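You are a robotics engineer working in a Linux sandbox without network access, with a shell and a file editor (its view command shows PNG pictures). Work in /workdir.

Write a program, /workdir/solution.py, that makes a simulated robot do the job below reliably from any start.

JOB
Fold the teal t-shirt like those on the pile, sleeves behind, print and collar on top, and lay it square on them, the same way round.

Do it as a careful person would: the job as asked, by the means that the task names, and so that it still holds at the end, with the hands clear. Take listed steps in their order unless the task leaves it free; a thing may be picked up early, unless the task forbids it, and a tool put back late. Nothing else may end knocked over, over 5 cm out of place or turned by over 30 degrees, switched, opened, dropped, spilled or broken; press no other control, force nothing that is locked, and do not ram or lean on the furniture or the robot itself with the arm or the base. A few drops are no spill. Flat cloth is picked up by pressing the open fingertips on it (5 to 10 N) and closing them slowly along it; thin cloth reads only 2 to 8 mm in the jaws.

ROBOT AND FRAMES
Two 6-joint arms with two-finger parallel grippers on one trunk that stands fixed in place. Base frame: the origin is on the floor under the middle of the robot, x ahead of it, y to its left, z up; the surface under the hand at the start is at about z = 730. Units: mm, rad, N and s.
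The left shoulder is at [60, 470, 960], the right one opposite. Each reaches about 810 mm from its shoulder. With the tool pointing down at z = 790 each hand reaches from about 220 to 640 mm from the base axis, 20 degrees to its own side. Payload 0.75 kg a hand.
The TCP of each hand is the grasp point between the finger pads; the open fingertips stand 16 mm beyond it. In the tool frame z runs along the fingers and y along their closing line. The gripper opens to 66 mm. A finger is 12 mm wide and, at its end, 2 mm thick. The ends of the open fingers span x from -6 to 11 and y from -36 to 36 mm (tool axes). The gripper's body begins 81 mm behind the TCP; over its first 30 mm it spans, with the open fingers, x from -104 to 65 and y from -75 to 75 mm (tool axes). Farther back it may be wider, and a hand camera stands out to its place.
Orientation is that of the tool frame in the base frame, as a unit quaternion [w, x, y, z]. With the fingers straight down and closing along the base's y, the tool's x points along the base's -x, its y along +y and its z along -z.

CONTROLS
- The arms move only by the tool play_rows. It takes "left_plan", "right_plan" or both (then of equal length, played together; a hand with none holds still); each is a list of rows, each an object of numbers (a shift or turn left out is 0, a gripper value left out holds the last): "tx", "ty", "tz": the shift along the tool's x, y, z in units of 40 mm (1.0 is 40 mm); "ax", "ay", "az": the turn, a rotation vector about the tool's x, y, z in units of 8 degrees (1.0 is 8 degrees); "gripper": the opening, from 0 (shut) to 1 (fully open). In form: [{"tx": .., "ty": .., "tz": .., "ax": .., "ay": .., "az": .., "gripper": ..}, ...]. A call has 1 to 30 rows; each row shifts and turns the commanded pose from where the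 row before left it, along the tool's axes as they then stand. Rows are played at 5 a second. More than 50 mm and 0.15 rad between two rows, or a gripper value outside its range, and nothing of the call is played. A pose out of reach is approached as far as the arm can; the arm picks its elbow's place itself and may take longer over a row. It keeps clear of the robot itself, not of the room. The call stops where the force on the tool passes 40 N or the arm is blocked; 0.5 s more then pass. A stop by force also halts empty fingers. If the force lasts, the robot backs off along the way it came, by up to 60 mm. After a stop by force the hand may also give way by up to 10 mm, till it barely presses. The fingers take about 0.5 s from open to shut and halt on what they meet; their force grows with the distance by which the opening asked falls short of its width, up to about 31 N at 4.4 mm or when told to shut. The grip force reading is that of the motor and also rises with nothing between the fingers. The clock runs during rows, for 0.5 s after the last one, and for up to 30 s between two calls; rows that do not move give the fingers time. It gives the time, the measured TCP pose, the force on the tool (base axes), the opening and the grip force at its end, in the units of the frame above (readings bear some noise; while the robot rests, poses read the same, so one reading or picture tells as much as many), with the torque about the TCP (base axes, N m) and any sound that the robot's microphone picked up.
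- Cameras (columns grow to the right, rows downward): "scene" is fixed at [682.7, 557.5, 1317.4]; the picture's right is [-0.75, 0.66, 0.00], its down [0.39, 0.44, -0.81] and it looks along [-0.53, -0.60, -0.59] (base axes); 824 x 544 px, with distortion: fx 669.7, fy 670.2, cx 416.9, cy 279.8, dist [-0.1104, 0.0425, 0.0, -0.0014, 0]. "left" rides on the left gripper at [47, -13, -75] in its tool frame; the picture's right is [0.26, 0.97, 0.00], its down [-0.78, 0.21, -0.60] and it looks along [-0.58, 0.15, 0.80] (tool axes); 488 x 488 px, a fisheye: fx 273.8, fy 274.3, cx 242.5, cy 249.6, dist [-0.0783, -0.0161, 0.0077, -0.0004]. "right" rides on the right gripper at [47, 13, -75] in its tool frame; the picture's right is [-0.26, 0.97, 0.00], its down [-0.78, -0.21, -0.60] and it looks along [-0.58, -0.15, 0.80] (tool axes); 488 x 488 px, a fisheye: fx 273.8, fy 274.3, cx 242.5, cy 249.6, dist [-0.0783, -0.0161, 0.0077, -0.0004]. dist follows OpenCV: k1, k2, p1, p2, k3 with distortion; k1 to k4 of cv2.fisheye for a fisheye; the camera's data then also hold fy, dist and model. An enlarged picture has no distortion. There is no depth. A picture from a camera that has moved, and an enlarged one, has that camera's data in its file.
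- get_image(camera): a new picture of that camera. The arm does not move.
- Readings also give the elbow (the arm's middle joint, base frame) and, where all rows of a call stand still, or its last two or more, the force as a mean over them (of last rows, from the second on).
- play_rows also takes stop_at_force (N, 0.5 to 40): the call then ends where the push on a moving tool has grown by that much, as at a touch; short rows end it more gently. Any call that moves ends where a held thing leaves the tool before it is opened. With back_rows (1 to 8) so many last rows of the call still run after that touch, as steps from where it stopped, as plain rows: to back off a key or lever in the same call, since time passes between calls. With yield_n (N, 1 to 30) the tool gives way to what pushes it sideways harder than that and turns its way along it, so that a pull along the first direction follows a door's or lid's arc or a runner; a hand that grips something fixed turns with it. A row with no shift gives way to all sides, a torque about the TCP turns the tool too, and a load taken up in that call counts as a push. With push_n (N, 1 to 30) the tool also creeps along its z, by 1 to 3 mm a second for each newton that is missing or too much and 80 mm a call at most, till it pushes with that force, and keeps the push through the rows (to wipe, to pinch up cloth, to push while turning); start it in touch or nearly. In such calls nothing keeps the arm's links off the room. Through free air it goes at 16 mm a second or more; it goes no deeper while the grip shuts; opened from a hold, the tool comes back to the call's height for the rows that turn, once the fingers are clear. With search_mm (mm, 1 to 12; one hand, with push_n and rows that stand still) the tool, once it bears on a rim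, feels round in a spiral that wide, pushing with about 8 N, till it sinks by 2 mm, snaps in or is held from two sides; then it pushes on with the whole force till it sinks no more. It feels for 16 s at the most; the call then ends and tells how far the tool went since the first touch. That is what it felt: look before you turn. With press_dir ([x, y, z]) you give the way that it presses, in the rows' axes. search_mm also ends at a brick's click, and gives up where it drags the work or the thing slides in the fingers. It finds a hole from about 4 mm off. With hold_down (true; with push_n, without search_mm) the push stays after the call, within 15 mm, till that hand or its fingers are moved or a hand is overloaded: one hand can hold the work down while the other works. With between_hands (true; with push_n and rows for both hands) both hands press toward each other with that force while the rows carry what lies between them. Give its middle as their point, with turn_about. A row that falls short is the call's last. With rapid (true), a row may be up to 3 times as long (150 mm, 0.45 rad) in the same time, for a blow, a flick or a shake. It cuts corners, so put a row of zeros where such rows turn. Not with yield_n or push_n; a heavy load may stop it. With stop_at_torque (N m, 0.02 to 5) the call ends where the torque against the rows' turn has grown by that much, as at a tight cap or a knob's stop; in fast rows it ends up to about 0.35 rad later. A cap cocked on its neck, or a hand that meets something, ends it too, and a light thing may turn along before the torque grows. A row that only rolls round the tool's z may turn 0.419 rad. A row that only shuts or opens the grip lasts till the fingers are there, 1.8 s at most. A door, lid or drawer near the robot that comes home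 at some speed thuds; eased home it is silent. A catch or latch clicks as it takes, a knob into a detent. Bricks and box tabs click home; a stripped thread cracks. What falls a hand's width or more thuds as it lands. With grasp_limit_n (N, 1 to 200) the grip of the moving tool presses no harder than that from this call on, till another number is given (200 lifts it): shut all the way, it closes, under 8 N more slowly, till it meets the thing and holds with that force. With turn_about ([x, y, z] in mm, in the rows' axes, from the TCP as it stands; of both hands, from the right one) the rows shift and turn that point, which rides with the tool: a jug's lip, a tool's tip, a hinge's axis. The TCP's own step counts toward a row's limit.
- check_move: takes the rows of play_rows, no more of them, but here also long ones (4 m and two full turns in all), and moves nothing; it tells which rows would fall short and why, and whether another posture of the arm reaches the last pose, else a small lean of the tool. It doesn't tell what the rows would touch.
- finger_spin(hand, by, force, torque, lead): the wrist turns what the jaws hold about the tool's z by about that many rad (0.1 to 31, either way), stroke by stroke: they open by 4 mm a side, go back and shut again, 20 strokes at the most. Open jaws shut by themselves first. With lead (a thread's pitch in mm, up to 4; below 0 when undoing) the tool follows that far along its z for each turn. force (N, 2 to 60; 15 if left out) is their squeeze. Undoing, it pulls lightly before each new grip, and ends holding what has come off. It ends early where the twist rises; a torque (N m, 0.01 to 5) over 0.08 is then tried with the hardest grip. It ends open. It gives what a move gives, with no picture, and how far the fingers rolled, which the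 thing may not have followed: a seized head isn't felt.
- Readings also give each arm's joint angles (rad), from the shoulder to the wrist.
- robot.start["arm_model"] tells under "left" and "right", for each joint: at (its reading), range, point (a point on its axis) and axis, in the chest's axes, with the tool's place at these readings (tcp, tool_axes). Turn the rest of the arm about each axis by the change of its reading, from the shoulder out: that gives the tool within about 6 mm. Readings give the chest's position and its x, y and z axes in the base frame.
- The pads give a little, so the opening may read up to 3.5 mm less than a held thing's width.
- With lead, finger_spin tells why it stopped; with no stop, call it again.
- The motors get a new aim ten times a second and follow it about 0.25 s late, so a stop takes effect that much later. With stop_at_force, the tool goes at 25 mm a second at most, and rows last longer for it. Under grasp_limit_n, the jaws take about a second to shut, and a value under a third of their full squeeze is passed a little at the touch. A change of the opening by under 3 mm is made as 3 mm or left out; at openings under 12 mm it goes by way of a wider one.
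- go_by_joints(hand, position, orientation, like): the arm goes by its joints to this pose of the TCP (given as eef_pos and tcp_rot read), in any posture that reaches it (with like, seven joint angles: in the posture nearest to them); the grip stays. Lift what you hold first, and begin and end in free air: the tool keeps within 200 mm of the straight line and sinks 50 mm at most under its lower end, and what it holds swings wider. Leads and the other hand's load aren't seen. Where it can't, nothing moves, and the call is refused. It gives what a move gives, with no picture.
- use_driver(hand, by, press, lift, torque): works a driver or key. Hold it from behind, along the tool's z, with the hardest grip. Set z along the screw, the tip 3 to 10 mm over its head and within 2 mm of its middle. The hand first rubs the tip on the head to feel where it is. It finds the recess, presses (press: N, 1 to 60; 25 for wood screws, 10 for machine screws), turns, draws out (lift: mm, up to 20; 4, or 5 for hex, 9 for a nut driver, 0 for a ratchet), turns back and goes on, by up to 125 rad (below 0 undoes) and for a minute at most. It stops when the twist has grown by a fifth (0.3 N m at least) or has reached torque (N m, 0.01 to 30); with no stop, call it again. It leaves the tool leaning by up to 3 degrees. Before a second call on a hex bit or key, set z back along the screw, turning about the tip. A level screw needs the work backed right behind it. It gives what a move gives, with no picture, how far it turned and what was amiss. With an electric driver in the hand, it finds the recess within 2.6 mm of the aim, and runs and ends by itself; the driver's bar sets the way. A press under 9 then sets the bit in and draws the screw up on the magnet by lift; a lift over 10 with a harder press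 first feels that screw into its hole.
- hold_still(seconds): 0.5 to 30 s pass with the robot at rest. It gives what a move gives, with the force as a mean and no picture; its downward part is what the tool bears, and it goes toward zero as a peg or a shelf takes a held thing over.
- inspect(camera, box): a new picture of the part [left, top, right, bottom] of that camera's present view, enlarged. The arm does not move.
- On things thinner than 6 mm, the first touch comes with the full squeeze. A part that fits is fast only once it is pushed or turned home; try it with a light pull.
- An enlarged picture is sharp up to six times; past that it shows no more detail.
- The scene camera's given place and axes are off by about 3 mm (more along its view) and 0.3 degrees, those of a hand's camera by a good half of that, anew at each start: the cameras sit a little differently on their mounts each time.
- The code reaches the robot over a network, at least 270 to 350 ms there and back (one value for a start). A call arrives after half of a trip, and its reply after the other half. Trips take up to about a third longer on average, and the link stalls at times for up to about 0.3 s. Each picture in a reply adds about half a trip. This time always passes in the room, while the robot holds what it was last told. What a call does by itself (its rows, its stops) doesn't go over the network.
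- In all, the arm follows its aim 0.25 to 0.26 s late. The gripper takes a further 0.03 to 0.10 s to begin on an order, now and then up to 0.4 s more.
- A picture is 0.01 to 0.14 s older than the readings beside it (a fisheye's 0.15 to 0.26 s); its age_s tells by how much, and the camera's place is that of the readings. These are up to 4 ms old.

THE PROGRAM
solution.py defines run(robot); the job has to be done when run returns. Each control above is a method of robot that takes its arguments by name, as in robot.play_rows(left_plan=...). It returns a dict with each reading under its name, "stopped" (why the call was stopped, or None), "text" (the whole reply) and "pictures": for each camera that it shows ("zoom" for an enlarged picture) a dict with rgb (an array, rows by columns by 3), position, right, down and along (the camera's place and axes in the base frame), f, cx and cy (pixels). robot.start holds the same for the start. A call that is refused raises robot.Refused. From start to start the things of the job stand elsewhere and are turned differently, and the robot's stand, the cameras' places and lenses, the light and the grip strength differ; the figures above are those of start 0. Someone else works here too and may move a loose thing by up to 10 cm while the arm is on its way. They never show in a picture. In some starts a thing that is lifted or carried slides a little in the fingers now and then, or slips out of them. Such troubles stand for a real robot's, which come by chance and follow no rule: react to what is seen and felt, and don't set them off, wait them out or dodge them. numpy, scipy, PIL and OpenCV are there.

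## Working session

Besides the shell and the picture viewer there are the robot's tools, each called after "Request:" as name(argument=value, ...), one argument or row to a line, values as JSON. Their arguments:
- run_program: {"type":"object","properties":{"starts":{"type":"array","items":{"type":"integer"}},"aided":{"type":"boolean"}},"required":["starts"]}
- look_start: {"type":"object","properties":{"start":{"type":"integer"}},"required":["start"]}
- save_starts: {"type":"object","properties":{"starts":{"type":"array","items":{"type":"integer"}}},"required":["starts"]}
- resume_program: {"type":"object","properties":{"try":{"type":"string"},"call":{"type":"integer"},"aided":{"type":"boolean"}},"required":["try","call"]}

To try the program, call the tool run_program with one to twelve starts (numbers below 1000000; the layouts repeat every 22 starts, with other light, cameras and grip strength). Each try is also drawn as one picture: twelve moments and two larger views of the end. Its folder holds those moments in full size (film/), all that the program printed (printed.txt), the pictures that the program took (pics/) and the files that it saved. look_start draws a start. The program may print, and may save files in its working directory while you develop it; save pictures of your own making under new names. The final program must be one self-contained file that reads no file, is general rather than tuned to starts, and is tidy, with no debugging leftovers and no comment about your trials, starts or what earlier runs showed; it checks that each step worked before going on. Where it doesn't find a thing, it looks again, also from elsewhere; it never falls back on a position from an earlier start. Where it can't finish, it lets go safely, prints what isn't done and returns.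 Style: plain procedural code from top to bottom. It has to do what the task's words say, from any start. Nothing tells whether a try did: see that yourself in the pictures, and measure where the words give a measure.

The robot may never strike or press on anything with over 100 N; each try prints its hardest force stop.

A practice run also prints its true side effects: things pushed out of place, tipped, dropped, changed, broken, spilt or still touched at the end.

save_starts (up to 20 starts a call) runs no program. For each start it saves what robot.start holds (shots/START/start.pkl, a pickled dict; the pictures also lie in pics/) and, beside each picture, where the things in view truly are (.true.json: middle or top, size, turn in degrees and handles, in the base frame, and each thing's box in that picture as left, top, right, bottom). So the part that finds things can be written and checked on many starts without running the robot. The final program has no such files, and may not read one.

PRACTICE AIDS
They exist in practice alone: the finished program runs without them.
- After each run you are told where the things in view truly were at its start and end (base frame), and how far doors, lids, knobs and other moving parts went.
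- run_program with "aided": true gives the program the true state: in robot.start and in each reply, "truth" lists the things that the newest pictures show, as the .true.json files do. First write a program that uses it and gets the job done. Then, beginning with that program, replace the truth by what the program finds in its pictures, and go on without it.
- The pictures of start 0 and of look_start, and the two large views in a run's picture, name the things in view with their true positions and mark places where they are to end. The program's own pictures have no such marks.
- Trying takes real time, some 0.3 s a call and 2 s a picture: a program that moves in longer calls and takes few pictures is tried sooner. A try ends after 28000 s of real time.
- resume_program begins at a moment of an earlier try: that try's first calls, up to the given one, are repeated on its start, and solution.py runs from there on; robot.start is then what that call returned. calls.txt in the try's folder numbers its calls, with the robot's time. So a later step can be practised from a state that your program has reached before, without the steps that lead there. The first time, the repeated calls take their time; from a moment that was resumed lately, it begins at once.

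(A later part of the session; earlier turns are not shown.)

```bash
cd /workdir/src; wc -l *.py | grep -v z_cp; cat build.py; cat a_base.py
```

```text
   74 a_base.py
  140 b_see.py
    8 build.py
  241 c_move.py
  119 d_look.py
  402 e_job.py
   45 z_dev.py
   20 z_film.py
    5 z_lay.py
    8 z_lay2.py
   32 z_multi.py
    7 z_res.py
   25 z_ret.py
   23 z_tuck.py
 1151 total
import sys,re
src="".join(open('/workdir/src/%s.py'%n).read() for n in ('a_base','b_see','c_move','d_look','e_job'))
if len(sys.argv)>1 and sys.argv[1]=='final':
    src="".join(l for l in src.splitlines(True) if not l.rstrip().endswith('#DEV'))
else:
    src+=open('/workdir/src/z_dev.py').read()
    for n in sys.argv[1:]: src+=open('/workdir/src/%s.py'%n).read()
open('/workdir/solution.py','w').write(src)
import re

import cv2
import numpy as np
from scipy.ndimage import map_coordinates
from scipy.optimize import least_squares, minimize
from scipy.spatial.transform import Rotation

# ---------------------------------------------------------------- the robot and the garment

LEFT, RIGHT = "left", "right"
HANDS = (LEFT, RIGHT)
SIDE = {LEFT: 1, RIGHT: -1}
SHOULDER = {LEFT: np.array([60., 470., 960.]), RIGHT: np.array([60., -470., 960.])}
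UP = np.array([0., 0., 1.])
TABLE = 730.
PILE_TOP = TABLE + 42
PILE_PRINT, SHIRT_PRINT = TABLE + 37, TABLE + 66
PILE_HALF = {0: 115., 90: 95.}

# A frame is (x, y, yaw in degrees). Its origin is the middle of the folded front panel,
# a runs toward the collar and b to the left of that.
HEM, FOLD, COLLAR = -344., -121., 104.
BODY, CREASE = 167., 104.
HALF_OUTLINE = [(HEM, BODY), (-83, BODY), (-95, 204), (-5, 259), (59, 157), (93, 68), (COLLAR, 52), (94, 34), (90.5, 15)]
LEAVES = [[(-67, 1), (-64, 29), (-45, 42), (-46, 18)], [(-44, 1), (-41, 22), (-22, 35), (-24, 14)],
          [(-22, 2), (-19, 19), (0, 29), (-2, 12)], [(0, 2), (4, 15), (22, 23), (20, 9)]]

state = {}


class Trouble(Exception):
    """A step did not work and cannot be made good."""


class Slip(Trouble):
    """A hand has lost the shirt that both were carrying."""


def heading(deg):
    return np.array([np.cos(np.radians(deg)), np.sin(np.radians(deg)), 0.])


def wrap(deg):
    return (deg + 180) % 360 - 180


def at(frame, a, b, z=TABLE):
    return np.array([frame[0], frame[1], z]) + a * heading(frame[2]) + b * heading(frame[2] + 90)


def within(frame, point):
    """The a and b of a point."""
    x, y, (cos, sin, _) = point[0] - frame[0], point[1] - frame[1], heading(frame[2])
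    return x * cos + y * sin, y * cos - x * sin


def turn(vector):
    return Rotation.from_rotvec(vector).as_matrix()


def turn_between(first, second):
    return Rotation.from_matrix(first.T @ second).as_rotvec()


def down(yaw):
    """Fingers straight down, closing across the direction yaw, the camera behind them."""
    return turn(np.radians(yaw) * UP) @ np.diag([-1., 1., -1.])


def lean(axes, toward, deg):
    """Swings the fingertips toward a direction."""
    return turn(np.radians(deg) * heading(toward - 90)) @ axes
```

View /workdir/pics/m.png

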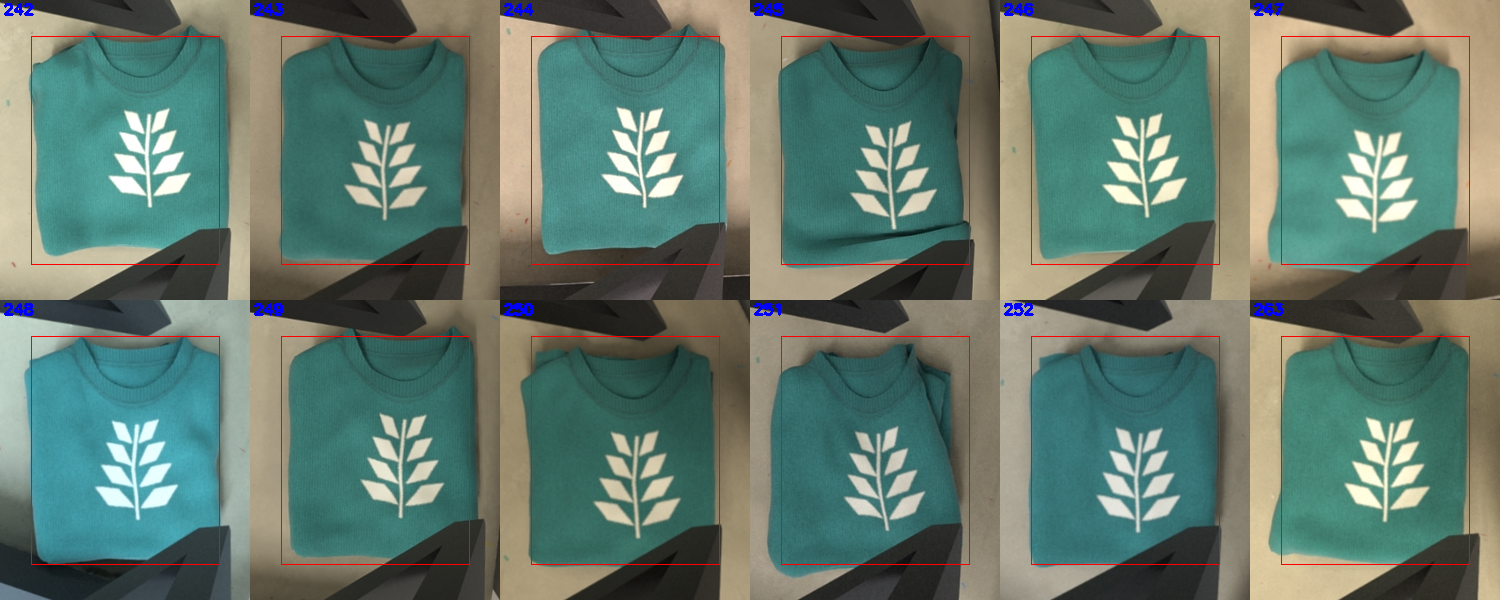

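```bash
cd /workdir/src; cat b_see.py c_move.py
```

```text
# ---------------------------------------------------------------- seeing

PIXEL = 2.
CORNER = np.array([40., -660.])
GRID = np.stack(np.meshgrid(np.arange(CORNER[0], 880, PIXEL), np.arange(CORNER[1], 660, PIXEL), indexing="ij"), -1)
OWN = np.stack(np.meshgrid(*[np.arange(-420, 421, PIXEL)] * 2, indexing="ij"), -1)


def depth_in(polygons):
    """How far each point of OWN lies inside the polygons (below 0 outside)."""
    mask = np.zeros((1681, 1681), np.uint8)
    for polygon in polygons:
        cv2.fillPoly(mask, [np.round((np.array(polygon)[:, ::-1] + 420) * 2).astype(np.int32)], 1)
    inside, outside = (cv2.distanceTransform(m, cv2.DIST_L2, 5) for m in (mask, 1 - mask))
    return np.float64(inside - outside)[::4, ::4] / 2


def mirrored(points):
    return [(a, -b) for a, b in reversed(points)]


IN_SHIRT = depth_in([HALF_OUTLINE + mirrored(HALF_OUTLINE)])
IN_PRINT = depth_in(LEAVES + [mirrored(leaf) for leaf in LEAVES])

# Patterns weigh where cloth (above 0) and where print or table (below 0) should show.
FLAT_SHIRT = np.clip(IN_SHIRT / 3, -1, 1) * (np.abs(IN_SHIRT) < 25)
PRINT = np.clip(-IN_PRINT, -1.6, 1) * (IN_PRINT > -9) * (np.abs(OWN[..., 1]) > 3)
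HEM_END = FLAT_SHIRT * (OWN[..., 0] < HEM + 75)
SHOULDERS = FLAT_SHIRT * (OWN[..., 0] > 40) * (np.abs(OWN[..., 1]) < 150)
FLANKS = FLAT_SHIRT * (OWN[..., 0] > -220) * (OWN[..., 0] < -110)


def project(camera, points):
    """The pixels at which a camera sees points; those that it cannot see fall off the picture."""
    x, y, z = np.moveaxis((points - camera["position"]) @ np.array([camera[k] for k in ("right", "down", "along")]).T, -1, 0)
    k = camera["dist"]
    r = np.hypot(x, y) + 1e-9
    angle = np.arctan2(r, z)
    if camera["model"] == "fisheye":
        seen = angle < 1.1
        scale = angle * np.polyval([*k[::-1], 1], angle ** 2) / r
        u, v = x * scale, y * scale
    else:
        seen = angle < 0.8
        x, y = x / np.maximum(z, 1), y / np.maximum(z, 1)
        rr = x * x + y * y
        scale = np.polyval([k[4], k[1], k[0], 1], rr)
        u = x * scale + 2 * k[2] * x * y + k[3] * (rr + 2 * x * x)
        v = y * scale + 2 * k[3] * x * y + k[2] * (rr + 2 * y * y)
    return np.where(seen, camera["f"] * u + camera["cx"], -9), camera["fy"] * v + camera["cy"]


def top_view(camera, z):
    """The plane at height z from above: 1 for teal, -1 for light things, 0 for dark or unseen ones."""
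    red, green, blue = np.moveaxis(cv2.GaussianBlur(camera["rgb"].astype(np.float32), (0, 0), 0.8), -1, 0)
    teal = (np.minimum(green, 1.4 * blue) - red) / (green + red + 12)
    cloth = np.median(green[teal > 0.2]) if (teal > 0.2).any() else 100
    dark = cv2.morphologyEx(np.uint8((teal < 0.12) & (red < 0.68 * cloth)), cv2.MORPH_OPEN, np.ones((4, 4)))
    picture = np.clip((teal - 0.13) / 0.07, -1, 1) * (1 - cv2.dilate(dark, np.ones((5, 5))))
    u, v = project(camera, np.dstack([GRID, np.full(GRID.shape[:2], z)]))
    return cv2.remap(np.float32(picture), np.float32(u), np.float32(v), cv2.INTER_LINEAR)


def sample(view, frame, own):
    """What a top view shows at points given by their a and b."""
    points = frame[:2] + own @ np.array([heading(frame[2]), heading(frame[2] + 90)])[:, :2]
    return map_coordinates(view, np.moveaxis((points - CORNER) / PIXEL, -1, 0), float, order=2, prefilter=False)


def search(view, pattern, near, radius, swing):
    """The frame, within radius and swing of another, in which a pattern best fits a top view."""
    half = int(np.hypot(*OWN[pattern != 0].T).max() / PIXEL) + 1
    middle = OWN.shape[0] // 2
    padded = np.pad(view, half)
    far = np.linalg.norm(GRID - near[:2], axis=-1) > radius
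    best = (-np.inf, near)
    for yaw in near[2] + np.arange(-swing, swing + 1, 5):
        matrix = cv2.getRotationMatrix2D((middle, middle), yaw, 1) + [[0, 0, half - middle]] * 2
        score = cv2.matchTemplate(padded, cv2.warpAffine(np.float32(pattern), matrix, (2 * half + 1,) * 2), cv2.TM_CCORR)
        score[far] = -np.inf
        cell = np.unravel_index(score.argmax(), score.shape)
        if score[cell] > best[0]:
            best = (score[cell], np.array([*GRID[cell], yaw]))
    return best[1]


def refine(view, pattern, frame):
    """Returns the nearest best fit, the share of the pattern that shows and how well that agrees."""
    own, weight = OWN[pattern != 0], pattern[pattern != 0]
    frame = minimize(lambda f: -sample(view, f, own) @ weight, frame, method="Nelder-Mead",
                     options=dict(initial_simplex=frame - 1 + 4 * np.eye(4, 3), xatol=0.1, fatol=1)).x
    shown = sample(view, frame, own)
    seen = np.abs(shown) @ np.abs(weight) + 1e-6
    return frame, seen / np.abs(weight).sum(), shown @ weight / seen


def rim_rays(camera):
    """Rays from a camera to where cloth borders on the table."""
    view = top_view(camera, TABLE + 3)
    cloth = np.uint8(view > 0)
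    rim = (cloth > cv2.erode(cloth, np.ones((3, 3)))) & (cv2.erode(view, np.ones((5, 5))) < -0.6)
    rim &= cv2.dilate(view, np.ones((5, 5))) > 0.6
    rim &= cv2.dilate(cv2.erode(np.uint8(view == 0), np.ones((2, 2))), np.ones((7, 7))) == 0
    points = np.c_[GRID[rim], np.full(rim.sum(), TABLE + 3)]
    rays = points - camera["position"]
    return rays[rays[:, 2] < -0.35 * np.linalg.norm(rays, axis=1)]


def rim_misfit(camera, rays, frame, error):
    """How far those rays miss the flat shirt's outline, if the camera is off by error (a shift and a turn)."""
    eye = camera["position"] + error[:3]
    rays = rays @ turn(error[3:]).T
    rays = rays * ((TABLE + 3 - eye[2]) / np.minimum(rays[:, 2], -1))[:, None]
    own = ((eye + rays)[:, :2] - frame[:2]) @ np.array([heading(frame[2]), heading(frame[2] + 90)])[:, :2].T
    miss = map_coordinates(IN_SHIRT, (own.T + 420) / PIXEL, order=1, mode="nearest") - PIXEL / 2
    return miss / (np.linalg.norm(rays, axis=1) / camera["f"] + 0.7)


def fit_cameras(cameras, frame):
    """Fits the flat shirt's frame and each camera's error together; also returns each camera's misfit."""
    rays = {}
    for name, camera in cameras.items():
        found = rim_rays(camera)
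        rays[name] = found[np.abs(rim_misfit(camera, found, frame, np.zeros(6))) < (8 if name == "scene" else 35)]
    spread = np.array([[3] * 3 + [0.005] * 3 if name == "scene" else [6] * 3 + [0.08] * 3 for name in cameras])

    def misfits(x):
        errors = x[3:].reshape(-1, 6) * spread
        return [rim_misfit(cameras[name], rays[name], frame + x[:3], error) for name, error in zip(cameras, errors)]

    x = np.zeros(3 + spread.size)
    for scale in (5, 1.5, 0.5):
        def residuals(x):
            miss = 0.3 * np.concatenate(misfits(x)) / scale
            return np.r_[scale * np.sign(miss) * np.sqrt(np.log1p(miss ** 2)), x[3:]]
        x = least_squares(residuals, x, max_nfev=40).x
    quality = [np.median(np.abs(miss)) if len(miss) > 150 else np.inf for miss in misfits(x)]
    return frame + x[:3], dict(zip(cameras, x[3:].reshape(-1, 6) * spread)), dict(zip(cameras, quality))


# ---------------------------------------------------------------- moving
# A pose is (fingertip position, tool axes); a station gives a pose for one hand or both.

def reading(hand):
    """The TCP as the motors read it."""
    w, x, y, z = state["reply"][hand + "_tcp_rot"]
    return np.array(state["reply"][hand + "_eef_pos"], float), Rotation.from_quat([x, y, z, w]).as_matrix()


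def pose_of(hand):
    """Where the fingertips truly are."""
    (position, axes), (offset, twist) = reading(hand), state["error"][hand]
    return position + offset * [1, 1, 0] + 16 * (twist @ axes)[:, 2], twist @ axes


def as_read(hand, tip, axes):
    offset, twist = state["error"][hand]
    return tip - 16 * axes[:, 2] - offset * [1, 1, 0], twist.T @ axes


def overreach(hand, tip, axes):
    """By how much the wrist would lie beyond the arm's reach."""
    position, axes = as_read(hand, tip, axes)
    x, y, height = position - 200 * axes[:, 2] - SHOULDER[hand]
    radius = np.hypot(x, y)
    if height < 60 and radius > 300:
        return max(np.hypot(radius, height) - 592, np.hypot(radius - 298.5, height - 67) - 300)
    return np.hypot(radius, height) - 592


HAND_CORNERS = np.array([(x, y, z) for xs, half, zs in (((-25, 25), 45, [-50]), ((-30, 30), 75, (-91, -121)),
                                                        ((65,), 25, (-86, -106)), ((-104,), 28, (-110, -150)))
                         for x in xs for y in (-half, half) for z in zs])


def crowding(hand, tip, axes):
    """By how much the hand would come too near the plate that the arms stand on."""
    position, read_axes = as_read(hand, tip, axes)
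    corners = np.vstack([tip + HAND_CORNERS @ axes.T, position + (HAND_CORNERS + 16 * UP) @ read_axes.T])
    return np.minimum(186 - corners[:, 0], 838 - corners[:, 2]).max()


def bearing(hand, point):
    return np.degrees(np.arctan2(*(point - SHOULDER[hand])[1::-1]))


def wrist_free(hand, tip, axes):
    """Whether the hand's roll keeps off its end stop, and the fingers well under the forearm's line, where the wrist whirls."""
    position, axes = as_read(hand, tip, axes)
    wrist = position - 200 * axes[:, 2]
    span = np.linalg.norm(wrist - SHOULDER[hand])
    pitch = np.arcsin((wrist - SHOULDER[hand])[2] / span) - np.arccos(min(span / 606, 1))
    outward = heading(bearing(hand, wrist))
    x, y, z = (outward * np.cos(pitch) + UP * np.sin(pitch)) @ axes
    return abs(np.arctan2(y, -x)) < 3 and z < 0.95 and (outward * np.sin(pitch) - UP * np.cos(pitch)) @ axes[:, 2] > 0.14


def eased(hand, tip, axes):
    """Leans a hand just as far as it takes to keep off the plate and to reach."""
    for deg in range(41):
        upright = lean(axes, 180, deg)
        if crowding(hand, tip, upright) <= 0:
            break
    steepest = np.cos(np.radians(min(90, 45 + 0.6 * (tip[2] - TABLE))))
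    for deg in range(91):
        axes = lean(upright, bearing(hand, tip), deg)
        if overreach(hand, tip, axes) <= 0 or (deg > 45 and -axes[2, 2] < steepest):
            break
    if overreach(hand, tip, axes) > 5: log("UNREACH", hand, tip, round(overreach(hand, tip, axes)))  #DEV
    return axes


def level(hand, tip, yaw, tilt=0):
    """The pose nearest to the given yaw and tilt in which both fingertips can press on a point."""
    for swing, deg in sorted(((s, d) for s in range(-30, 31, 5) for d in range(-40, 41, 2)),
                             key=lambda v: 2.5 * abs(v[0]) + abs(v[1] - tilt)):
        axes = lean(down(yaw + swing), yaw + swing, deg)
        if max(overreach(hand, tip - 12 * UP, axes), crowding(hand, tip - 12 * UP, axes)) <= 3:
            if swing or deg != tilt: log("level", hand, tip, swing, deg)  #DEV
            return tip, axes
    raise Trouble("the %s hand cannot reach its place on the shirt" % hand)


def in_steps(start, stations, mm, rad):
    """Cuts the way through some stations into steps of at most this length and turn."""
    path = []
    for goal in stations:
        legs = {hand: (goal[hand][0] - start[hand][0], turn_between(start[hand][1], goal[hand][1])) for hand in goal}
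        count = int(max(max(np.linalg.norm(way) / mm, np.linalg.norm(spin) / rad) for way, spin in legs.values())) + 1
        for share in np.arange(1, count + 1) / count:
            path.append({hand: (start[hand][0] + way * share, start[hand][1] @ turn(spin * share))
                         for hand, (way, spin) in legs.items()})
        start = goal
    return path


def row(before, after, opening):
    shift = before[1].T @ (after[0] - before[0]) / 40
    spin = np.degrees(turn_between(before[1], after[1])) / 8
    values = dict(zip(("tx", "ty", "tz", "ax", "ay", "az"), map(float, [*shift, *spin])))
    return values if opening is None else dict(values, gripper=opening / 66)


def nearer(pose, other, mm, rad):
    """A pose brought toward another by at most this length and turn."""
    way, spin = other[0] - pose[0], turn_between(pose[1], other[1])
    return (pose[0] + way * mm / max(np.linalg.norm(way), mm, 1e-6),
            pose[1] @ turn(spin * rad / max(np.linalg.norm(spin), rad, 1e-6)))


def play(path, opening=None, mm=48):
    """Plays a path of TCP poses; after a row that fell short or a stop it takes the path up again.

    While the shirt is carried, it notes the way and checks that both hands still hold.
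    """
    command, setbacks = state["command"], 0
    while path:
        hands, path = list(path[0]), in_steps(command, path, mm, 0.14)
        steps = list(zip([command] + path, path[:30]))
        reply = state["reply"] = state["robot"].play_rows(
            **{hand + "_plan": [row(a[hand], b[hand], opening) for a, b in steps] for hand in hands})
        short = re.findall(r"(left|right) hand out of reach.*?row (\d+).*?by ([\d.]+) mm and ([\d.]+) rad", reply["text"])
        done = int(short[0][1]) if short else len(steps)
        command.update(path[done - 1])
        for hand, _, length, angle in short:
            command[hand] = nearer(command[hand], reading(hand), float(length), float(angle))
        if reply["stopped"] and not short:
            command.update({hand: reading(hand) for hand in hands})
            done = int(np.argmin([sum(np.linalg.norm(b[hand][0] - command[hand][0]) for hand in hands) for _, b in steps])) + 1
        if "trail" in state:
            state["trail"] += path[:done]
            if not all(holds(hand) for hand in HANDS):
                show("SLIP")  #DEV
                raise Slip("the shirt keeps slipping out of the fingers")
        if short or reply["stopped"]:
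            show("SHORT " + " ".join(l for l in reply["text"].splitlines() if "out of reach" in l).replace("out of reach, approached as far as the arm can", "") if short else "STOP " + reply["stopped"])  #DEV
            setbacks += 1
            if setbacks > (5 if short else 2):
                state["aim"].update({hand: pose_of(hand) for hand in hands})
                raise Trouble("an arm is held up on its way")
        path = path[done:]


def move(*stations, pace=20, opening=None):
    """Goes through the stations in straight lines, at pace mm a row."""
    path = in_steps(state["aim"], stations, pace, 0.12)
    play([{hand: as_read(hand, tip, eased(hand, tip, axes)) for hand, (tip, axes) in step.items()} for step in path],
         opening, min(48, 2 * pace))
    state["aim"].update(stations[-1])


def travel(station, opening=66):
    """Goes through free air, turning each wrist the way that keeps it off its end stop."""
    halfway = {}
    for hand, goal in station.items():
        ends = (state["aim"][hand], goal)
        rolls = [wrap(np.degrees(np.arctan2(-axes[0, 1], axes[1, 1])) - bearing(hand, tip)) for tip, axes in ends]
        tip = (ends[0][0] + ends[1][0]) / 2
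        halfway[hand] = (np.array([*tip[:2], max(ends[0][0][2], ends[1][0][2])]), down(bearing(hand, tip) + np.mean(rolls)))
    move(halfway, station, pace=45, opening=opening)


def shifted(shift, hands=HANDS):
    return {hand: (state["aim"][hand][0] + shift, state["aim"][hand][1]) for hand in hands}


def settle(station):
    """Makes up for what the soft joints fell short of a station, but does not stretch what the hands hold."""
    lag = {hand: tip - pose_of(hand)[0] for hand, (tip, axes) in station.items()}
    if len(station) == 2:
        span = station[LEFT][0] - station[RIGHT][0]
        stretch = max((lag[LEFT] - lag[RIGHT]) @ span / (2 * span @ span), 0) * span
        lag = {hand: lag[hand] - SIDE[hand] * stretch for hand in HANDS}
    move({hand: (state["aim"][hand][0] + lag[hand], axes) for hand, (tip, axes) in station.items()})


def jaws(opening, hands=HANDS):
    play([{hand: state["command"][hand] for hand in hands}], opening)


def holds(hand):
    return state["reply"][hand + "_gripper_width"] > 1


def press(station, force):
    """Lowers the open fingertips till they bear on the cloth; higher up, a force is more likely the joints' friction."""
    for _ in range(8):
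        miss = {hand: tip - pose_of(hand)[0] for hand, (tip, axes) in station.items()}
        log("   press", {h[0]: (-m.round(), state["reply"][h + "_ft_force"][2]) for h, m in miss.items()})  #DEV
        station = {hand: pose for hand, pose in station.items()
                   if state["reply"][hand + "_ft_force"][2] < force + (9 if miss[hand][2] < -11 else 0)}
        if not station:
            return
        move({hand: shifted(miss[hand] * [0.6, 0.6, 0] - 3.5 * UP)[hand] for hand in station})


def pinch(station, opening, least=9):
    """Picks the cloth up at a station; a hand that comes up empty tries again and presses harder."""
    for force in (least, least + 3, least + 6):
        move({hand: (tip + 22 * UP, axes) for hand, (tip, axes) in station.items()}, pace=30, opening=opening)
        move({hand: (tip + (tip - pose_of(hand)[0]) * [1, 1, 0] - 3 * UP, axes) for hand, (tip, axes) in station.items()}, pace=10)
        press(station, force)
        for width in (opening / 2, 0, 0):
            jaws(width, station)
        show("shut")  #DEV
        station = {hand: pose for hand, pose in station.items() if not holds(hand)}
        if not station:
            state["trail"] = []
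            return
        move(shifted(30 * UP, station))
    raise Trouble("the fingers do not catch the cloth")


def hover(station, opening):
    travel({hand: (tip + 90 * UP, axes) for hand, (tip, axes) in station.items()}, opening)


def let_go(opening, *shifts):
    state.pop("trail", None)
    jaws(opening)
    move(*[shifted(shift) for shift in shifts], pace=16)


def persist(step, shirt):
    """Does a step that carries the shirt; after a slip it lays the shirt back the way it came and begins anew."""
    while True:
        try:
            return step(shirt)
        except Slip:
            state["slips"] += 1
            play([station for station in reversed(state.pop("trail")) if station[LEFT][0][2] > TABLE + 24])
            state["aim"].update({hand: pose_of(hand) for hand in HANDS})
            let_go(30, 100 * UP)
            if state["slips"] > 3:
                raise


def half_span():
    return np.linalg.norm((pose_of(LEFT)[0] - pose_of(RIGHT)[0])[:2]) / 2
```

```bash
cd /workdir/src; cat d_look.py; cat z_dev.py
```

```text
# ---------------------------------------------------------------- finding things

def picture(name):
    """A new picture; that of a hand comes with the camera's true place and axes."""
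    reply = state["robot"].get_image(camera=name)
    state["truth"] = {**state.get("truth", {}), name: reply.get("truth", [])}  #DEV
    camera = dict(reply["pictures"][name])
    if name in HANDS:
        tcp, (offset, twist) = reading(name)[0], state["error"][name]
        camera["position"] = tcp + offset + twist @ (camera["position"] - tcp)
        camera.update({axis: twist @ camera[axis] for axis in ("right", "down", "along")})
    return camera


def scene_view():
    return top_view(picture("scene"), TABLE + 3)


def changed(before):
    """Whether the shirt or the pile has moved since an earlier view of the scene camera."""
    now = scene_view()
    count = [cv2.erode(np.uint8((bare < -0.8) & (cloth > 0.8)), np.ones((4, 4))).sum() for bare, cloth in ((before, now), (now, before))]
    if max(count): log("changed", count)  #DEV
    return min(count) > 80


def look_from(x, y):
    """Pictures of a place on the table from both hands and the scene camera."""
    travel({hand: (np.array([x, y + SIDE[hand] * 170, TABLE + 225]), lean(down(-SIDE[hand] * 90), -SIDE[hand] * 90, -8))
            for hand in HANDS})
    jaws(66)
    return {name: picture(name) for name in (*HANDS, "scene")}


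def places_round(point):
    """A place to look from, then others nearby."""
    x, y = np.clip(point[0], 280, 430), np.clip(point[1], -40, 200)
    return [(x, y), (x - 60, y - 60), (x + 40, y + 50)]


def find_flat_shirt(near):
    """Finds the shirt as it lies spread out, and from its known outline the hands' true poses."""
    for place in places_round(at(near, -120, 0)):
        cameras = look_from(*place)
        view = sum(top_view(camera, TABLE + 3) for camera in cameras.values())
        frame, errors, misfit = fit_cameras(cameras, search(view, FLAT_SHIRT, near, 600, 60))
        log("flat", frame, {k: np.r_[v[:3], np.degrees(v[3:])] for k, v in errors.items() if k in HANDS}, {k: round(v, 2) for k, v in misfit.items()})  #DEV
        if max(misfit[hand] for hand in HANDS) < 2:
            return frame, cameras, errors
    raise Trouble("no shirt is seen lying flat with its hem toward the robot")


def correct_hands(cameras, errors):
    for hand in HANDS:
        tcp, eye, twist = reading(hand)[0], cameras[hand]["position"], turn(errors[hand][3:])
        state["error"][hand] = (eye + errors[hand][:3] + twist @ (tcp - eye) - tcp, twist)
        state["aim"][hand] = pose_of(hand)


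def find_hem(near):
    for place in places_round(at(near, HEM + 20, 0)):
        view = sum(top_view(camera, TABLE + 3) for camera in look_from(*place).values()) / 2
        frame, seen, fit = refine(view, HEM_END, search(view, HEM_END, near, 140, 25))
        log("hem", at(frame, HEM, -BODY), at(frame, HEM, BODY), round(seen, 2), round(fit, 2))  #DEV
        if seen > 0.45 and fit > 0.85:
            return frame
    raise Trouble("the shirt's hem does not show")


def locate(views, pattern, near, radius, swing):
    """The frame of a print as the top views agree on it, or None."""
    found = []
    for name, view in views.items():
        frame, seen, fit = refine(view, PRINT, search(view, PRINT, near, radius, swing))
        log("  print", name, frame, round(seen, 2), round(fit, 2))  #DEV
        if seen > 0.5 and fit > 0.5:
            found.append((refine(view, pattern, frame)[0], seen * fit ** 2 * (0.3 if name == "scene" else 1)))
    if not found:
        return None
    best = max(found, key=lambda item: item[1])[0]
    frames, weights = zip(*[item for item in found if (np.abs(item[0] - best) < [20, 20, 12]).all()])
    return np.average(frames, axis=0, weights=weights)


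def find_front(near, z, pattern):
    """Finds the shirt as it lies print up; also returns the top views."""
    for place in places_round(at(near, -40, 0)):
        views = {name: top_view(camera, z) for name, camera in look_from(*place).items()}
        frame = locate(views, pattern, near, 170, 35)
        log("front", frame)  #DEV
        if frame is not None:
            return frame, views
    raise Trouble("the shirt's print does not show")


def edge(view, frame, start, way, longest):
    """How far the cloth reaches from a point (a, b) along a way; None if the view does not tell."""
    runs = np.arange(0, longest, 1.)
    lines = [np.array(start) + side * np.array(way[::-1]) + np.outer(runs, way) for side in (-8, 0, 8)]
    shown = sample(view, frame, np.array(lines)).mean(0)
    table = np.flatnonzero(shown < -0.2)
    return runs[table[0]] - 1 if len(table) and shown[max(table[0] - 8, 0)] > 0.2 else None


def find_pile(near, z=PILE_PRINT, radius=150, swing=35):
    """Finds the print on top of the pile, looking straight down on it with the right hand."""
    for dx, dy in ((0, 0), (-70, 50), (50, -40), (0, 0)):
        tip = np.array([np.clip(near[0] + dx - 20, 280, 520), max(near[1] + dy + 10, -380), z + 195])
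        travel({RIGHT: (tip, lean(down(90), 90, -10))})
        jaws(66, [RIGHT])
        frame = locate({name: top_view(picture(name), z) for name in (RIGHT, "scene")}, PRINT, near, radius, swing)
        log("pile", frame, pile_truth())  #DEV
        if frame is not None:
            if np.linalg.norm(frame[:2] - tip[:2]) < 120:
                return frame
            near = frame
    raise Trouble("the top of the pile does not show")


import time
np.set_printoptions(precision=1, suppress=True, linewidth=250, legacy="1.25")
T0 = time.time()
def log(*a):
    with open("log.txt", "a") as f: f.write(" ".join(str(np.round(x, 1)) if isinstance(x, (float, tuple)) else str(x) for x in a) + "\n")
def show(tag):
    r = state["reply"]; t = "%s t=%.0f/%.0f %s" % (tag, r["t"], time.time() - T0, (r["stopped"] or "")[:45])
    for s in HANDS:
        t += " | %s %s e%s F%s w%s g%.0f" % (s[0], pose_of(s)[0].round().astype(int), (reading(s)[0] - state["command"][s][0]).round().astype(int), np.round(r[s + "_ft_force"]).astype(int), r[s + "_gripper_width"], r[s + "_grip_force"])
    log(t)
def pile_truth():
    t = {a["centre"][2]: a for c in ("scene", "right") for a in state["truth"].get(c, []) if a["name"].startswith("folded")}
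    return [np.r_[t[k]["centre"][:2], t[k]["yaw"] + 90] for k in sorted(t)[::-1]]
def tell(tag):
    picture("scene")
    t = [a for c in ("scene", "right", "left") for a in state["truth"].get(c, []) if a["name"] == "teal t-shirt"]
    if t: t = t[0]; log("T", tag, "top", t["top_z"], "corners", np.array(t["corners"], int)[:, :2].tolist(), "own", np.array(t["own_corners"], int).tolist(), "neck", t["neck"], "open", t["lies_open"])
def zoom(p, r=200):
    c = state["robot"].start["pictures"]["scene"]; d = np.r_[p[:2], 780] - c["position"]; z = d @ c["along"]
    u, v, k = c["f"] * (d @ c["right"]) / z + c["cx"], c["f"] * (d @ c["down"]) / z + c["cy"], c["f"] * r / z
    box = [max(0, u - k), max(0, v - 0.7 * k), min(823, u + k), min(543, v + 0.7 * k)]
    if box[2] - box[0] > 30 and box[3] - box[1] > 30: return state["robot"].inspect(camera="scene", box=[int(x) for x in box])
def finish():
    picture("right"); tell("end"); log("endpile", pile_truth()); show("end")

def survey(p, tag):
    M = np.array([[-0.26, 0.97, 0], [-0.78, -0.21, -0.6], [-0.58, -0.15, 0.8]]); M = Rotation.from_matrix(M).as_matrix()
    R = np.array([-heading(p[2]), heading(p[2] + 90), -UP]).T @ M
    eye = np.r_[p[:2], 1100] + 25 * heading(p[2]); st = {RIGHT: (eye - R @ [47, 13, -91], R)}
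    travel(st); jaws(66, [RIGHT])
    state["robot"].inspect(camera="right", box=[102, 100, 382, 360]); picture("right"); tell(tag)
    log("S", tag, "pile", pile_truth()); zoom(p, 170)

def guard(f):
    def g(*a):
        try: return f(*a)
        except Exception as e: log("DEVERR", f.__name__, repr(e))
    return g
survey, tell, finish = map(guard, (survey, tell, finish))

import pickle
def checkpoint(tag, *args):
    keep = {k: v for k, v in state.items() if k not in ("robot", "reply", "truth")}
    pickle.dump((state["reply"]["t"], keep, args), open("cp_%s.pkl" % tag, "wb")); log("CP", tag, state["reply"]["t"])
```

```bash
cd /workdir/src; cat e_job.py
```

```text
# ---------------------------------------------------------------- folding

def abreast(line, half, ahead, height):
    """Both hands side by side across a line (a frame), their fingers closing along it."""
    return {hand: (at(line, ahead, SIDE[hand] * half, TABLE + height), down(line[2] - SIDE[hand] * 90)) for hand in HANDS}


def grips_across(line, left, right):
    """Both hands on the table at these (a, b), their fingers closing along a line."""
    return {hand: level(hand, at(line, *spot), line[2] - SIDE[hand] * 90) for hand, spot in zip(HANDS, (left, right))}


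def take_hem(shirt):
    """Picks the shirt up by its hem, first drawing that away from the robot if it lies too near."""
    for attempt in range(5):
        if attempt or state["slips"]:
            shirt = find_hem(shirt)
            tell("dragged")  #DEV
        before = scene_view()
        lack = 240 - min(at(shirt, HEM, b)[0] for b in (-143, 143))
        ahead = HEM + (105 if lack > 0 else 22)
        station = grips_across(shirt, (ahead, 143), (ahead, -143))
        hover(station, 36)
        if attempt > 2 or not changed(before):
            pinch(station, 36)
            if lack <= 0:
                return shirt
            way = (lack + 16) * heading(shirt[2])
            move(shifted(way / 3 + 25 * UP), shifted(way + 18 * UP), pace=10)
            let_go(24, 90 * UP)
            shirt = shirt + way
    raise Trouble("the hem stays too near the robot to be picked up")


def turn_over(shirt):
    """Hangs the shirt by its hem and lays it out again print up; returns about where it then lies."""
    shirt = take_hem(shirt)
    half, length = half_span() + 2, COLLAR - HEM - 22
    hem, line = np.array([*at(shirt, HEM, 0)[:2], shirt[2]]), np.array([205., 92., -10.])
    hung = abreast(line, half, 5, length + 25)
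    move(abreast(hem, half, 50, 60), abreast((hem + line) / 2, half, 90, 250), hung, pace=28)
    settle(hung)
    show("hung")  #DEV
    move(abreast(line, half, 55, length - 18), abreast(line, half, 410, 60), abreast(line, half, 455, 14), pace=18)
    show("laid")  #DEV
    let_go(26, 15 * heading(line[2]) + 30 * UP, 110 * UP)
    return np.array([*at(line, 150, 0)[:2], line[2] + 180])


def take_middle(laid):
    """Picks the shirt up near both side seams, half way between collar and hem.

    Wrinkles skew the print, so the line that the shirt was laid out along counts as well.
    """
    shirt = laid
    for attempt in range(3):
        shirt, views = find_front(shirt, TABLE + 5, PRINT + 0.5 * (SHOULDERS + FLANKS))
        shirt[2] += np.clip(0.6 * (laid[2] - shirt[2]), -3, 3)
        tell("flipped")  #DEV
        before, offsets = scene_view(), {}
        for hand in HANDS:
            reach = edge(views[hand], shirt, (FOLD - 10, -SIDE[hand] * 100), (0, -SIDE[hand]), 80)
            offsets[hand] = 143 if reach is None else np.clip(100 + reach - 23, 110, 145)
        log("offsets", offsets)  #DEV
        station = grips_across(shirt - [0, 0, 180], (-FOLD, offsets[LEFT]), (-FOLD - 8, -offsets[RIGHT]))
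        hover(station, 36)
        if not changed(before):
            break
    pinch(station, 36)


def fold_in_half(laid):
    """Hangs the shirt from its middle and lays it down doubled, print on top; returns about where it then lies."""
    take_middle(laid)
    checkpoint("half")  #DEV
    half, length = half_span() + 3, COLLAR - FOLD
    line = np.array([218., 172., 0.])
    lifted = {hand: (pose_of(hand)[0] + [-30, 0, 60], down(-SIDE[hand] * 90)) for hand in HANDS}
    hung = abreast(line, half, 0, length + 30)
    move(lifted, abreast(line, half, 60, 190), hung, pace=18)
    settle(hung)
    show("hung")  #DEV
    last = abreast(line, half, 282, 12)
    move(*[abreast(line, half, *point) for point in ((6, 188), (115, 176), (205, 135), (262, 58))], last, pace=15)
    settle(last)
    show("halved")  #DEV
    let_go(26, np.array([10, 0, 30]), np.array([10, 0, 110]))
    return np.array([*at(line, 165, 0)[:2], 180])


def find_doubled(near):
    """Finds the doubled shirt; returns its frame, the a of its fold and the points of the table that it covers."""
    shirt, views = find_front(near, TABLE + 14, PRINT + 0.5 * SHOULDERS)
    reach = edge(views[RIGHT] + views[LEFT], shirt, (-70, CREASE), (-1, 0), 110)
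    a, b = within(shirt, np.moveaxis(GRID, -1, 0))
    cloth = GRID[(views[RIGHT] > 0.5) & (np.abs(a) < 140) & (np.abs(b) < 275)][::5]
    tell("half"); log("fold", reach, "cloth to y", cloth[:, 1].min())  #DEV
    return shirt, FOLD if reach is None else -70 - reach, cloth


def in_file(line, half, aside, z, swung):
    """Both hands on a line along the shirt, the right one at the collar; swung goes from 0 to 1 as they change places.

    Their bodies have no room side by side, so they lean out of each other's way.
    """
    right, left, sideways = (np.interp(swung, [0, 0.5, 0.75, 1], leans)
                             for leans in ([30, 20, 12, 0], [0, 12, 16, 16], [0, 0, 20, 35]))
    yaw = line[2]
    return {RIGHT: (at(line, half, aside, z), lean(down(yaw - 180), yaw - 180, right)),
            LEFT: (at(line, -half, aside, z), lean(lean(down(yaw), yaw, left), yaw - 90, sideways))}


def take_side(shirt):
    """Picks the doubled shirt up along the line of one side fold.

    Returns the frames that the middle between the hands has there and is to have on the pile.
    """
    for attempt in range(3):
        pile = state["pile"] = find_pile(state["pile"])
        before = scene_view()
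        shirt, fold, _ = find_doubled(shirt)
        middle = np.clip(fold + 15, -125, -95) + 80
        start = np.array([*at(shirt, middle, CREASE)[:2], shirt[2]])
        station = in_file(start, 80, 0, TABLE + 7, 0)
        apart = {hand: (tip + [0, SIDE[hand] * 120, 170], down(shirt[2] - (180 if hand == RIGHT else 310)))
                 for hand, (tip, axes) in station.items()}
        travel(apart, 54)
        move({hand: (tip + 90 * UP, axes) for hand, (tip, axes) in station.items()}, pace=30)
        if attempt == 2 or not changed(before):
            break
        move(apart, pace=30)
    pinch(station, 54, 12)
    return start, np.array([*at(pile, middle - (fold + COLLAR) / 2, 0)[:2], pile[2] + 357])


def swing_round(start, end):
    """Hangs the doubled shirt from that line and swings it round over the pile; returns half the hands' span."""
    half = half_span() + 1
    top = PILE_TOP + 375
    move(*[in_file(start, half, -aside, TABLE + height, 0) for aside, height in ((30, 60), (40, 200), (20, 380))], pace=18, opening=0)
    show("hung")  #DEV
    move(*[in_file(start + (end - start) * share, half, 60 * share, top, share) for share in np.linspace(0, 1, 9)[1:]])
    settle(in_file(end, half, 60, top, 1))
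    show("turned"); tell("turned")  #DEV
    return half


# The way of the left and the right hand over the pile, each as (b, height).
TO_AND_FRO = [((150, 320), (150, 320)), ((110, 240), (110, 240)), ((70, 222), (70, 216)), ((-100, 217), (-100, 211)),
              ((-106, 190), (-106, 190)), ((-96, 170), (-96, 170)), ((30, 64), (30, 62)), ((78, 30), (78, 22))]


def fold_onto_pile(shirt):
    """Hangs the doubled shirt and lays it on the pile to and fro, so that both sides come to lie under its front.

    The first stroke is long and low: trailing over the pile, the lower side and its sleeve are drawn straight.
    """
    start, end = take_side(shirt)
    half = swing_round(start, end)
    checkpoint("lay", end, half)  #DEV
    stations = [{hand: in_file(end, half, aside, PILE_TOP + height, 1)[hand] for hand, (aside, height) in zip(HANDS, points)}
                for points in TO_AND_FRO]
    laid = stations[-1]
    move(*stations, pace=16)
    settle(laid)
    show("laid"); tell("laid")  #DEV
    out = heading(end[2] + 90)
    let_go(28, 18 * out + 25 * UP, 30 * out + 130 * UP)
    move({**shifted(np.array([0, 200, 40]), [LEFT]), **shifted(np.array([0, -100, 40]), [RIGHT])}, pace=40)


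# ---------------------------------------------------------------- sliding the pile
# A push is (its heading in the pile's frame, its length, its slant from that heading, the turn that it gives).
# The fingers widen upward: with the tips tilted inward only they touch the pile, and what lies on it is spared.


def slid(pile, push, share=1.):
    """The pile after a share of a push, or of each of many."""
    face, length, slant, spin = np.transpose(push)
    way = np.radians(pile[2] + face + slant + spin * share / 2)
    return pile + share * np.stack([length * np.cos(way), length * np.sin(way), spin], -1)


def against(pile, face, offset, height, choices):
    """The right hand's pose low at a side of the pile, for the first (tilt, gap) that the arm can take, or None."""
    frame = pile + [0, 0, face]
    for tilt, gap in choices:
        tip = at(frame, -PILE_HALF[face % 180] - gap, offset, TABLE + height)
        axes = lean(down(pile[2] if face == 180 else frame[2]), frame[2], tilt)
        if overreach(RIGHT, tip, axes) <= -3 and wrist_free(RIGHT, tip, axes) and crowding(RIGHT, tip, axes) <= 0:
            return tip, axes
    return None


def stroke(pile, push, loaded):
    """The poses for a push with both open fingertips, the first of them clear of the pile, or None."""
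    face, length, slant, spin = push
    offset = -PILE_HALF[face % 180] * np.tan(np.radians(slant)) - 110 ** 2 * np.radians(spin) / length
    if abs(offset) > PILE_HALF[(face + 90) % 180] - 42:
        return None
    clear = [(tilt, max(29, 33 - 1.2 * tilt)) for tilt in range(26, -20, -3)] if loaded else [(-19, 35 if pile[1] > -355 else 29)]
    touching = [(tilt, max(2, 11 - 0.45 * tilt)) for tilt in (range(26, -5, -3) if loaded else [-19])]
    height = 2 if loaded else 6
    poses = [against(pile, face, offset, height, clear)]
    for share in np.linspace(0, 1, 5):
        if poses[-1] is not None:
            poses.append(against(slid(pile, push, share), face, offset, height, touching))
    return None if poses[-1] is None else poses


def pushes(face, lengths, slants, curves):
    return np.array([(face, length, slant, curve * length / 200) for length in lengths for slant in slants for curve in curves])


FETCHES = {face: pushes(face, range(10, 300, 10), range(-most, most + 1, 6), range(-48, 49, 8)) for face, most in ((90, 24), (180, 12))}
RETURNS = [pushes(face, range(10, 300, 10), (-6, 0, 6), range(-48, 49, 8)) for face in (-90, 0, 180)]
DETOURS = [push for face in (-90, 0) for push in pushes(face, range(60, 181, 30), [0], (-40, -20, 0, 20, 40, 60))]


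def trimmed(poses):
    """Raises the poses that the arm reaches by bending: its friction holds the hand low then, and high as it stretches."""
    spans = [np.linalg.norm((tip - 216 * axes[:, 2] - SHOULDER[RIGHT])[:2]) for tip, axes in poses]
    rises = np.interp(-np.diff(spans, prepend=spans[0]), [2, 10], [0, 7])
    return [(tip + rise * UP, axes) for (tip, axes), rise in zip(poses, rises)]


def shove(poses, pace):
    """Comes down beside the pile, pushes and goes up again; tells whether the pile was still there to be pushed."""
    before, (tip, axes) = scene_view(), poses[0]
    travel({RIGHT: (tip + 150 * UP, axes)})
    if changed(before):
        return False
    move({RIGHT: (tip + 25 * UP, axes)}, pace=30)
    move({RIGHT: poses[0]}, {RIGHT: poses[1]}, pace=10)
    show("down")  #DEV
    move(*[{RIGHT: pose} for pose in poses[2:]], pace=pace)
    show("pushed")  #DEV
    move(shifted((poses[-1][0] - pose_of(RIGHT)[0]) * [1, 1, 0], [RIGHT]))
    show("pushed")  #DEV
    back = poses[-2][0] - poses[-1][0]
    back *= 12 / np.linalg.norm(back)
    move(shifted(back + 5 * UP, [RIGHT]), shifted(2 * back + 160 * UP, [RIGHT]), pace=25)
    return True


def strain(pile):
    """By how much the pile lies beyond where both hands can lay the shirt on it."""
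    def distance(hand, a, b):
        return np.linalg.norm((at(pile, a, b) - SHOULDER[hand])[:2])
    return max(distance(LEFT, -100, -100) - 765, distance(LEFT, -100, 82) - 670,
               distance(RIGHT, 65, 82) - 670, 260 - at(pile, -100, 82)[0])


def push_nearer(pile, cloth, ahead):
    """The next push toward where both hands reach the pile, at about this x and clear of the cloth, or None."""
    def goal_from(frame):
        return within(frame - [0, 0, (frame[2] + 6) / 2], (ahead, -170))

    def cost(push):
        frame = slid(pile, push)
        effort = 0.2 * push[1] + 0.6 * abs(push[2]) + 0.3 * abs(push[3])
        if push[0] == 180:
            return effort + abs(np.dot(goal_from(frame), (1, 0.1))) + abs(frame[2] + 6)
        a, b = within(frame, cloth.T)
        nearness = 125 - b[np.abs(a) < 135].min(initial=999)
        return effort + 5 * max(strain(frame) + 4, 0) + 3 * max(nearness, 0) + 0.5 * abs(frame[0] - ahead) + 1.5 * abs(frame[2] + 5)

    faces = (180, 90) if np.dot(goal_from(pile), (1, 0.5)) < 0 and pile[0] > 425 else (90,)
    return next((push for face in faces for push in sorted(FETCHES[face], key=cost) if stroke(pile, push, False)), None)


def fetch_pile(cloth):
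    """Finds the pile and pushes it within reach of both hands."""
    pile = state["pile"] = find_pile(np.array([420., -320., 0.]), radius=260, swing=60)
    ahead = np.clip(pile[0] - 60, 385, 410)
    for _ in range(6):
        push = None if strain(pile) < 10 and pile[0] < 430 else push_nearer(pile, cloth, ahead)
        if push is None:
            break
        log("push", push, slid(pile, push), round(strain(slid(pile, push))))  #DEV
        if shove(stroke(pile, push, False), 10):
            state.setdefault("home", pile)
            pile = slid(pile, push)
        pile = state["pile"] = find_pile(pile)
    if strain(pile) > 20:
        raise Trouble("the pile does not come within reach of both hands")


def miss(pile, home):
    return np.linalg.norm((pile - home) * [1, 1, 1.8], axis=-1)


def way_back(pile, home, count):
    """The cost and the first push of the best way home in at most so many pushes."""
    best = (np.interp(miss(pile, home), [10, 28, 1000], [30, 84, 7000]), None)
    direct = [many[np.argmin(miss(slid(pile, many), home) + 0.15 * np.abs(many[:, 2:]).sum(1))] for many in RETURNS]
    for push in direct + (DETOURS if count > 1 else []):
        end = slid(pile, push)
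        poses = count > 0 and miss(end, home) < miss(pile, home) - 8 and stroke(pile, push, True)
        if poses:
            tilts = [np.degrees(-axes[2, 0]) * (-1 if push[0] == 180 else 1) for tip, axes in poses]
            upright = 2 * max((12 if push[0] == 0 else 19) - min(tilts[1:]), 0) + 2 * max(4 - tilts[0], 0)
            cramped = 2 * max(275 - poses[0][0][0], 0)
            cost = 20 + upright + cramped + way_back(end, home, count - 1)[0]
            if cost < best[0]:
                best = (cost, push)
    return best


def return_pile():
    """Pushes the pile back to its place, but not against the robot's plate.

    The pushes are brisk, since the shirt creeps for as long as the pile slides.
    It follows the pile by the print on top, and looks again part way through a long push.
    """
    pile, top, home = state["pile"], state["top"], state["home"]
    aim = home + [max(6, 205 - min(at(home, -PILE_HALF[0], b)[0] for b in (-95, 95))), -4, 0]
    a, b = within(top, pile)
    for _ in range(8):
        log("return", pile, aim, miss(pile, aim))  #DEV
        push = way_back(pile, aim, 3)[1] if miss(pile, aim) > 20 else None
        if push is None:
            break
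        if push[1] > 170:
            push = push * [1, 0.6, 1, 0.6]
        log("stroke", push, miss(slid(pile, push), aim), [round(np.degrees(np.arcsin(-p[1][2, 0]))) for p in stroke(pile, push, True)])  #DEV
        seen = find_pile(slid(top, push) if shove(trimmed(stroke(pile, push, True)), 42) else top, SHIRT_PRINT)
        pile = state["pile"] = np.array([*at(seen, a, b)[:2], pile[2] + seen[2] - top[2]])
        top = seen
    if np.linalg.norm((pile - home)[:2]) > 48 or abs(pile[2] - home[2]) > 27:
        raise Trouble("no push takes it any nearer")


# ---------------------------------------------------------------- the job

REST = {hand: (np.array([330., SIDE[hand] * 330., TABLE + 270]), down(-SIDE[hand] * 45)) for hand in HANDS}


def pat_down():
    """Presses the folds flat, then looks where the shirt lies on the pile."""
    pile = state["pile"]
    spots = [(-72, 66), (0, 66), (66, 66), (66, -66), (0, -66), (-72, -66), (-72, 0)]
    above, low = ([{RIGHT: (at(pile, a, b, PILE_TOP + height), down(pile[2] + 90))} for a, b in spots] for height in (75, 5))
    travel(above[0], 40)
    for over, on in zip(above, low):
        move(over, pace=30)
        move(on, pace=12)
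        show("pat")  #DEV
        move(over)
    move(shifted(60 * UP, [RIGHT]), pace=30)
    top = state["top"] = find_pile(pile, SHIRT_PRINT)
    log("packet", within(pile, top), top[2] - pile[2]); survey(pile, "laid")  #DEV
    if np.abs(within(pile, top)).max() > 25 or abs(top[2] - pile[2]) > 12:
        print("Not done: the shirt does not lie square on the pile.")


def fold_and_stack():
    start = state["robot"].start["pictures"]
    near = search(sum(top_view(camera, TABLE + 3) for camera in start.values()), FLAT_SHIRT, np.array([550., 100., 0.]), 600, 60)
    shirt, cameras, errors = find_flat_shirt(near)
    correct_hands(cameras, errors)
    tell("flat")  #DEV
    laid = persist(turn_over, shirt)
    shirt, _, cloth = find_doubled(persist(fold_in_half, laid))
    travel({LEFT: REST[LEFT]})
    fetch_pile(cloth)
    checkpoint("side", shirt)  #DEV
    persist(fold_onto_pile, shirt)
    travel({LEFT: REST[LEFT]})
    pat_down()
    checkpoint("return")  #DEV
    if "home" in state:
        return_pile()
    survey(state["pile"], "home")  #DEV
    travel(REST)


def set_down():
    """Lowers whatever the hands still hold, lets go of it and lifts them clear."""
    state.pop("trail", None)
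    state["aim"].update({hand: pose_of(hand) for hand in HANDS})
    shut = [hand for hand in HANDS if state["reply"][hand + "_gripper_width"] < 15]
    try:
        if shut:
            move(shifted(min(0, PILE_TOP + 60 - min(pose_of(hand)[0][2] for hand in shut)) * UP, shut))
        let_go(40, max(0, TABLE + 220 - min(pose_of(hand)[0][2] for hand in HANDS)) * UP)
    except (Trouble, state["robot"].Refused):
        state["robot"].play_rows(left_plan=[{"gripper": 1}], right_plan=[{"gripper": 1}])


def run(robot):
    state.clear()
    state.update(robot=robot, reply=robot.start, slips=0, error={hand: (np.zeros(3), np.eye(3)) for hand in HANDS})
    state.update(command={hand: reading(hand) for hand in HANDS}, aim={hand: pose_of(hand) for hand in HANDS})
    try:
        fold_and_stack()
    except (Trouble, robot.Refused) as trouble:
        log("TROUBLE", trouble)  #DEV
        set_down()
        print("Not done:", "the pile is not back in its place" if "top" in state else "the shirt is not folded and stacked", "-", trouble)
    finish()  #DEV
```

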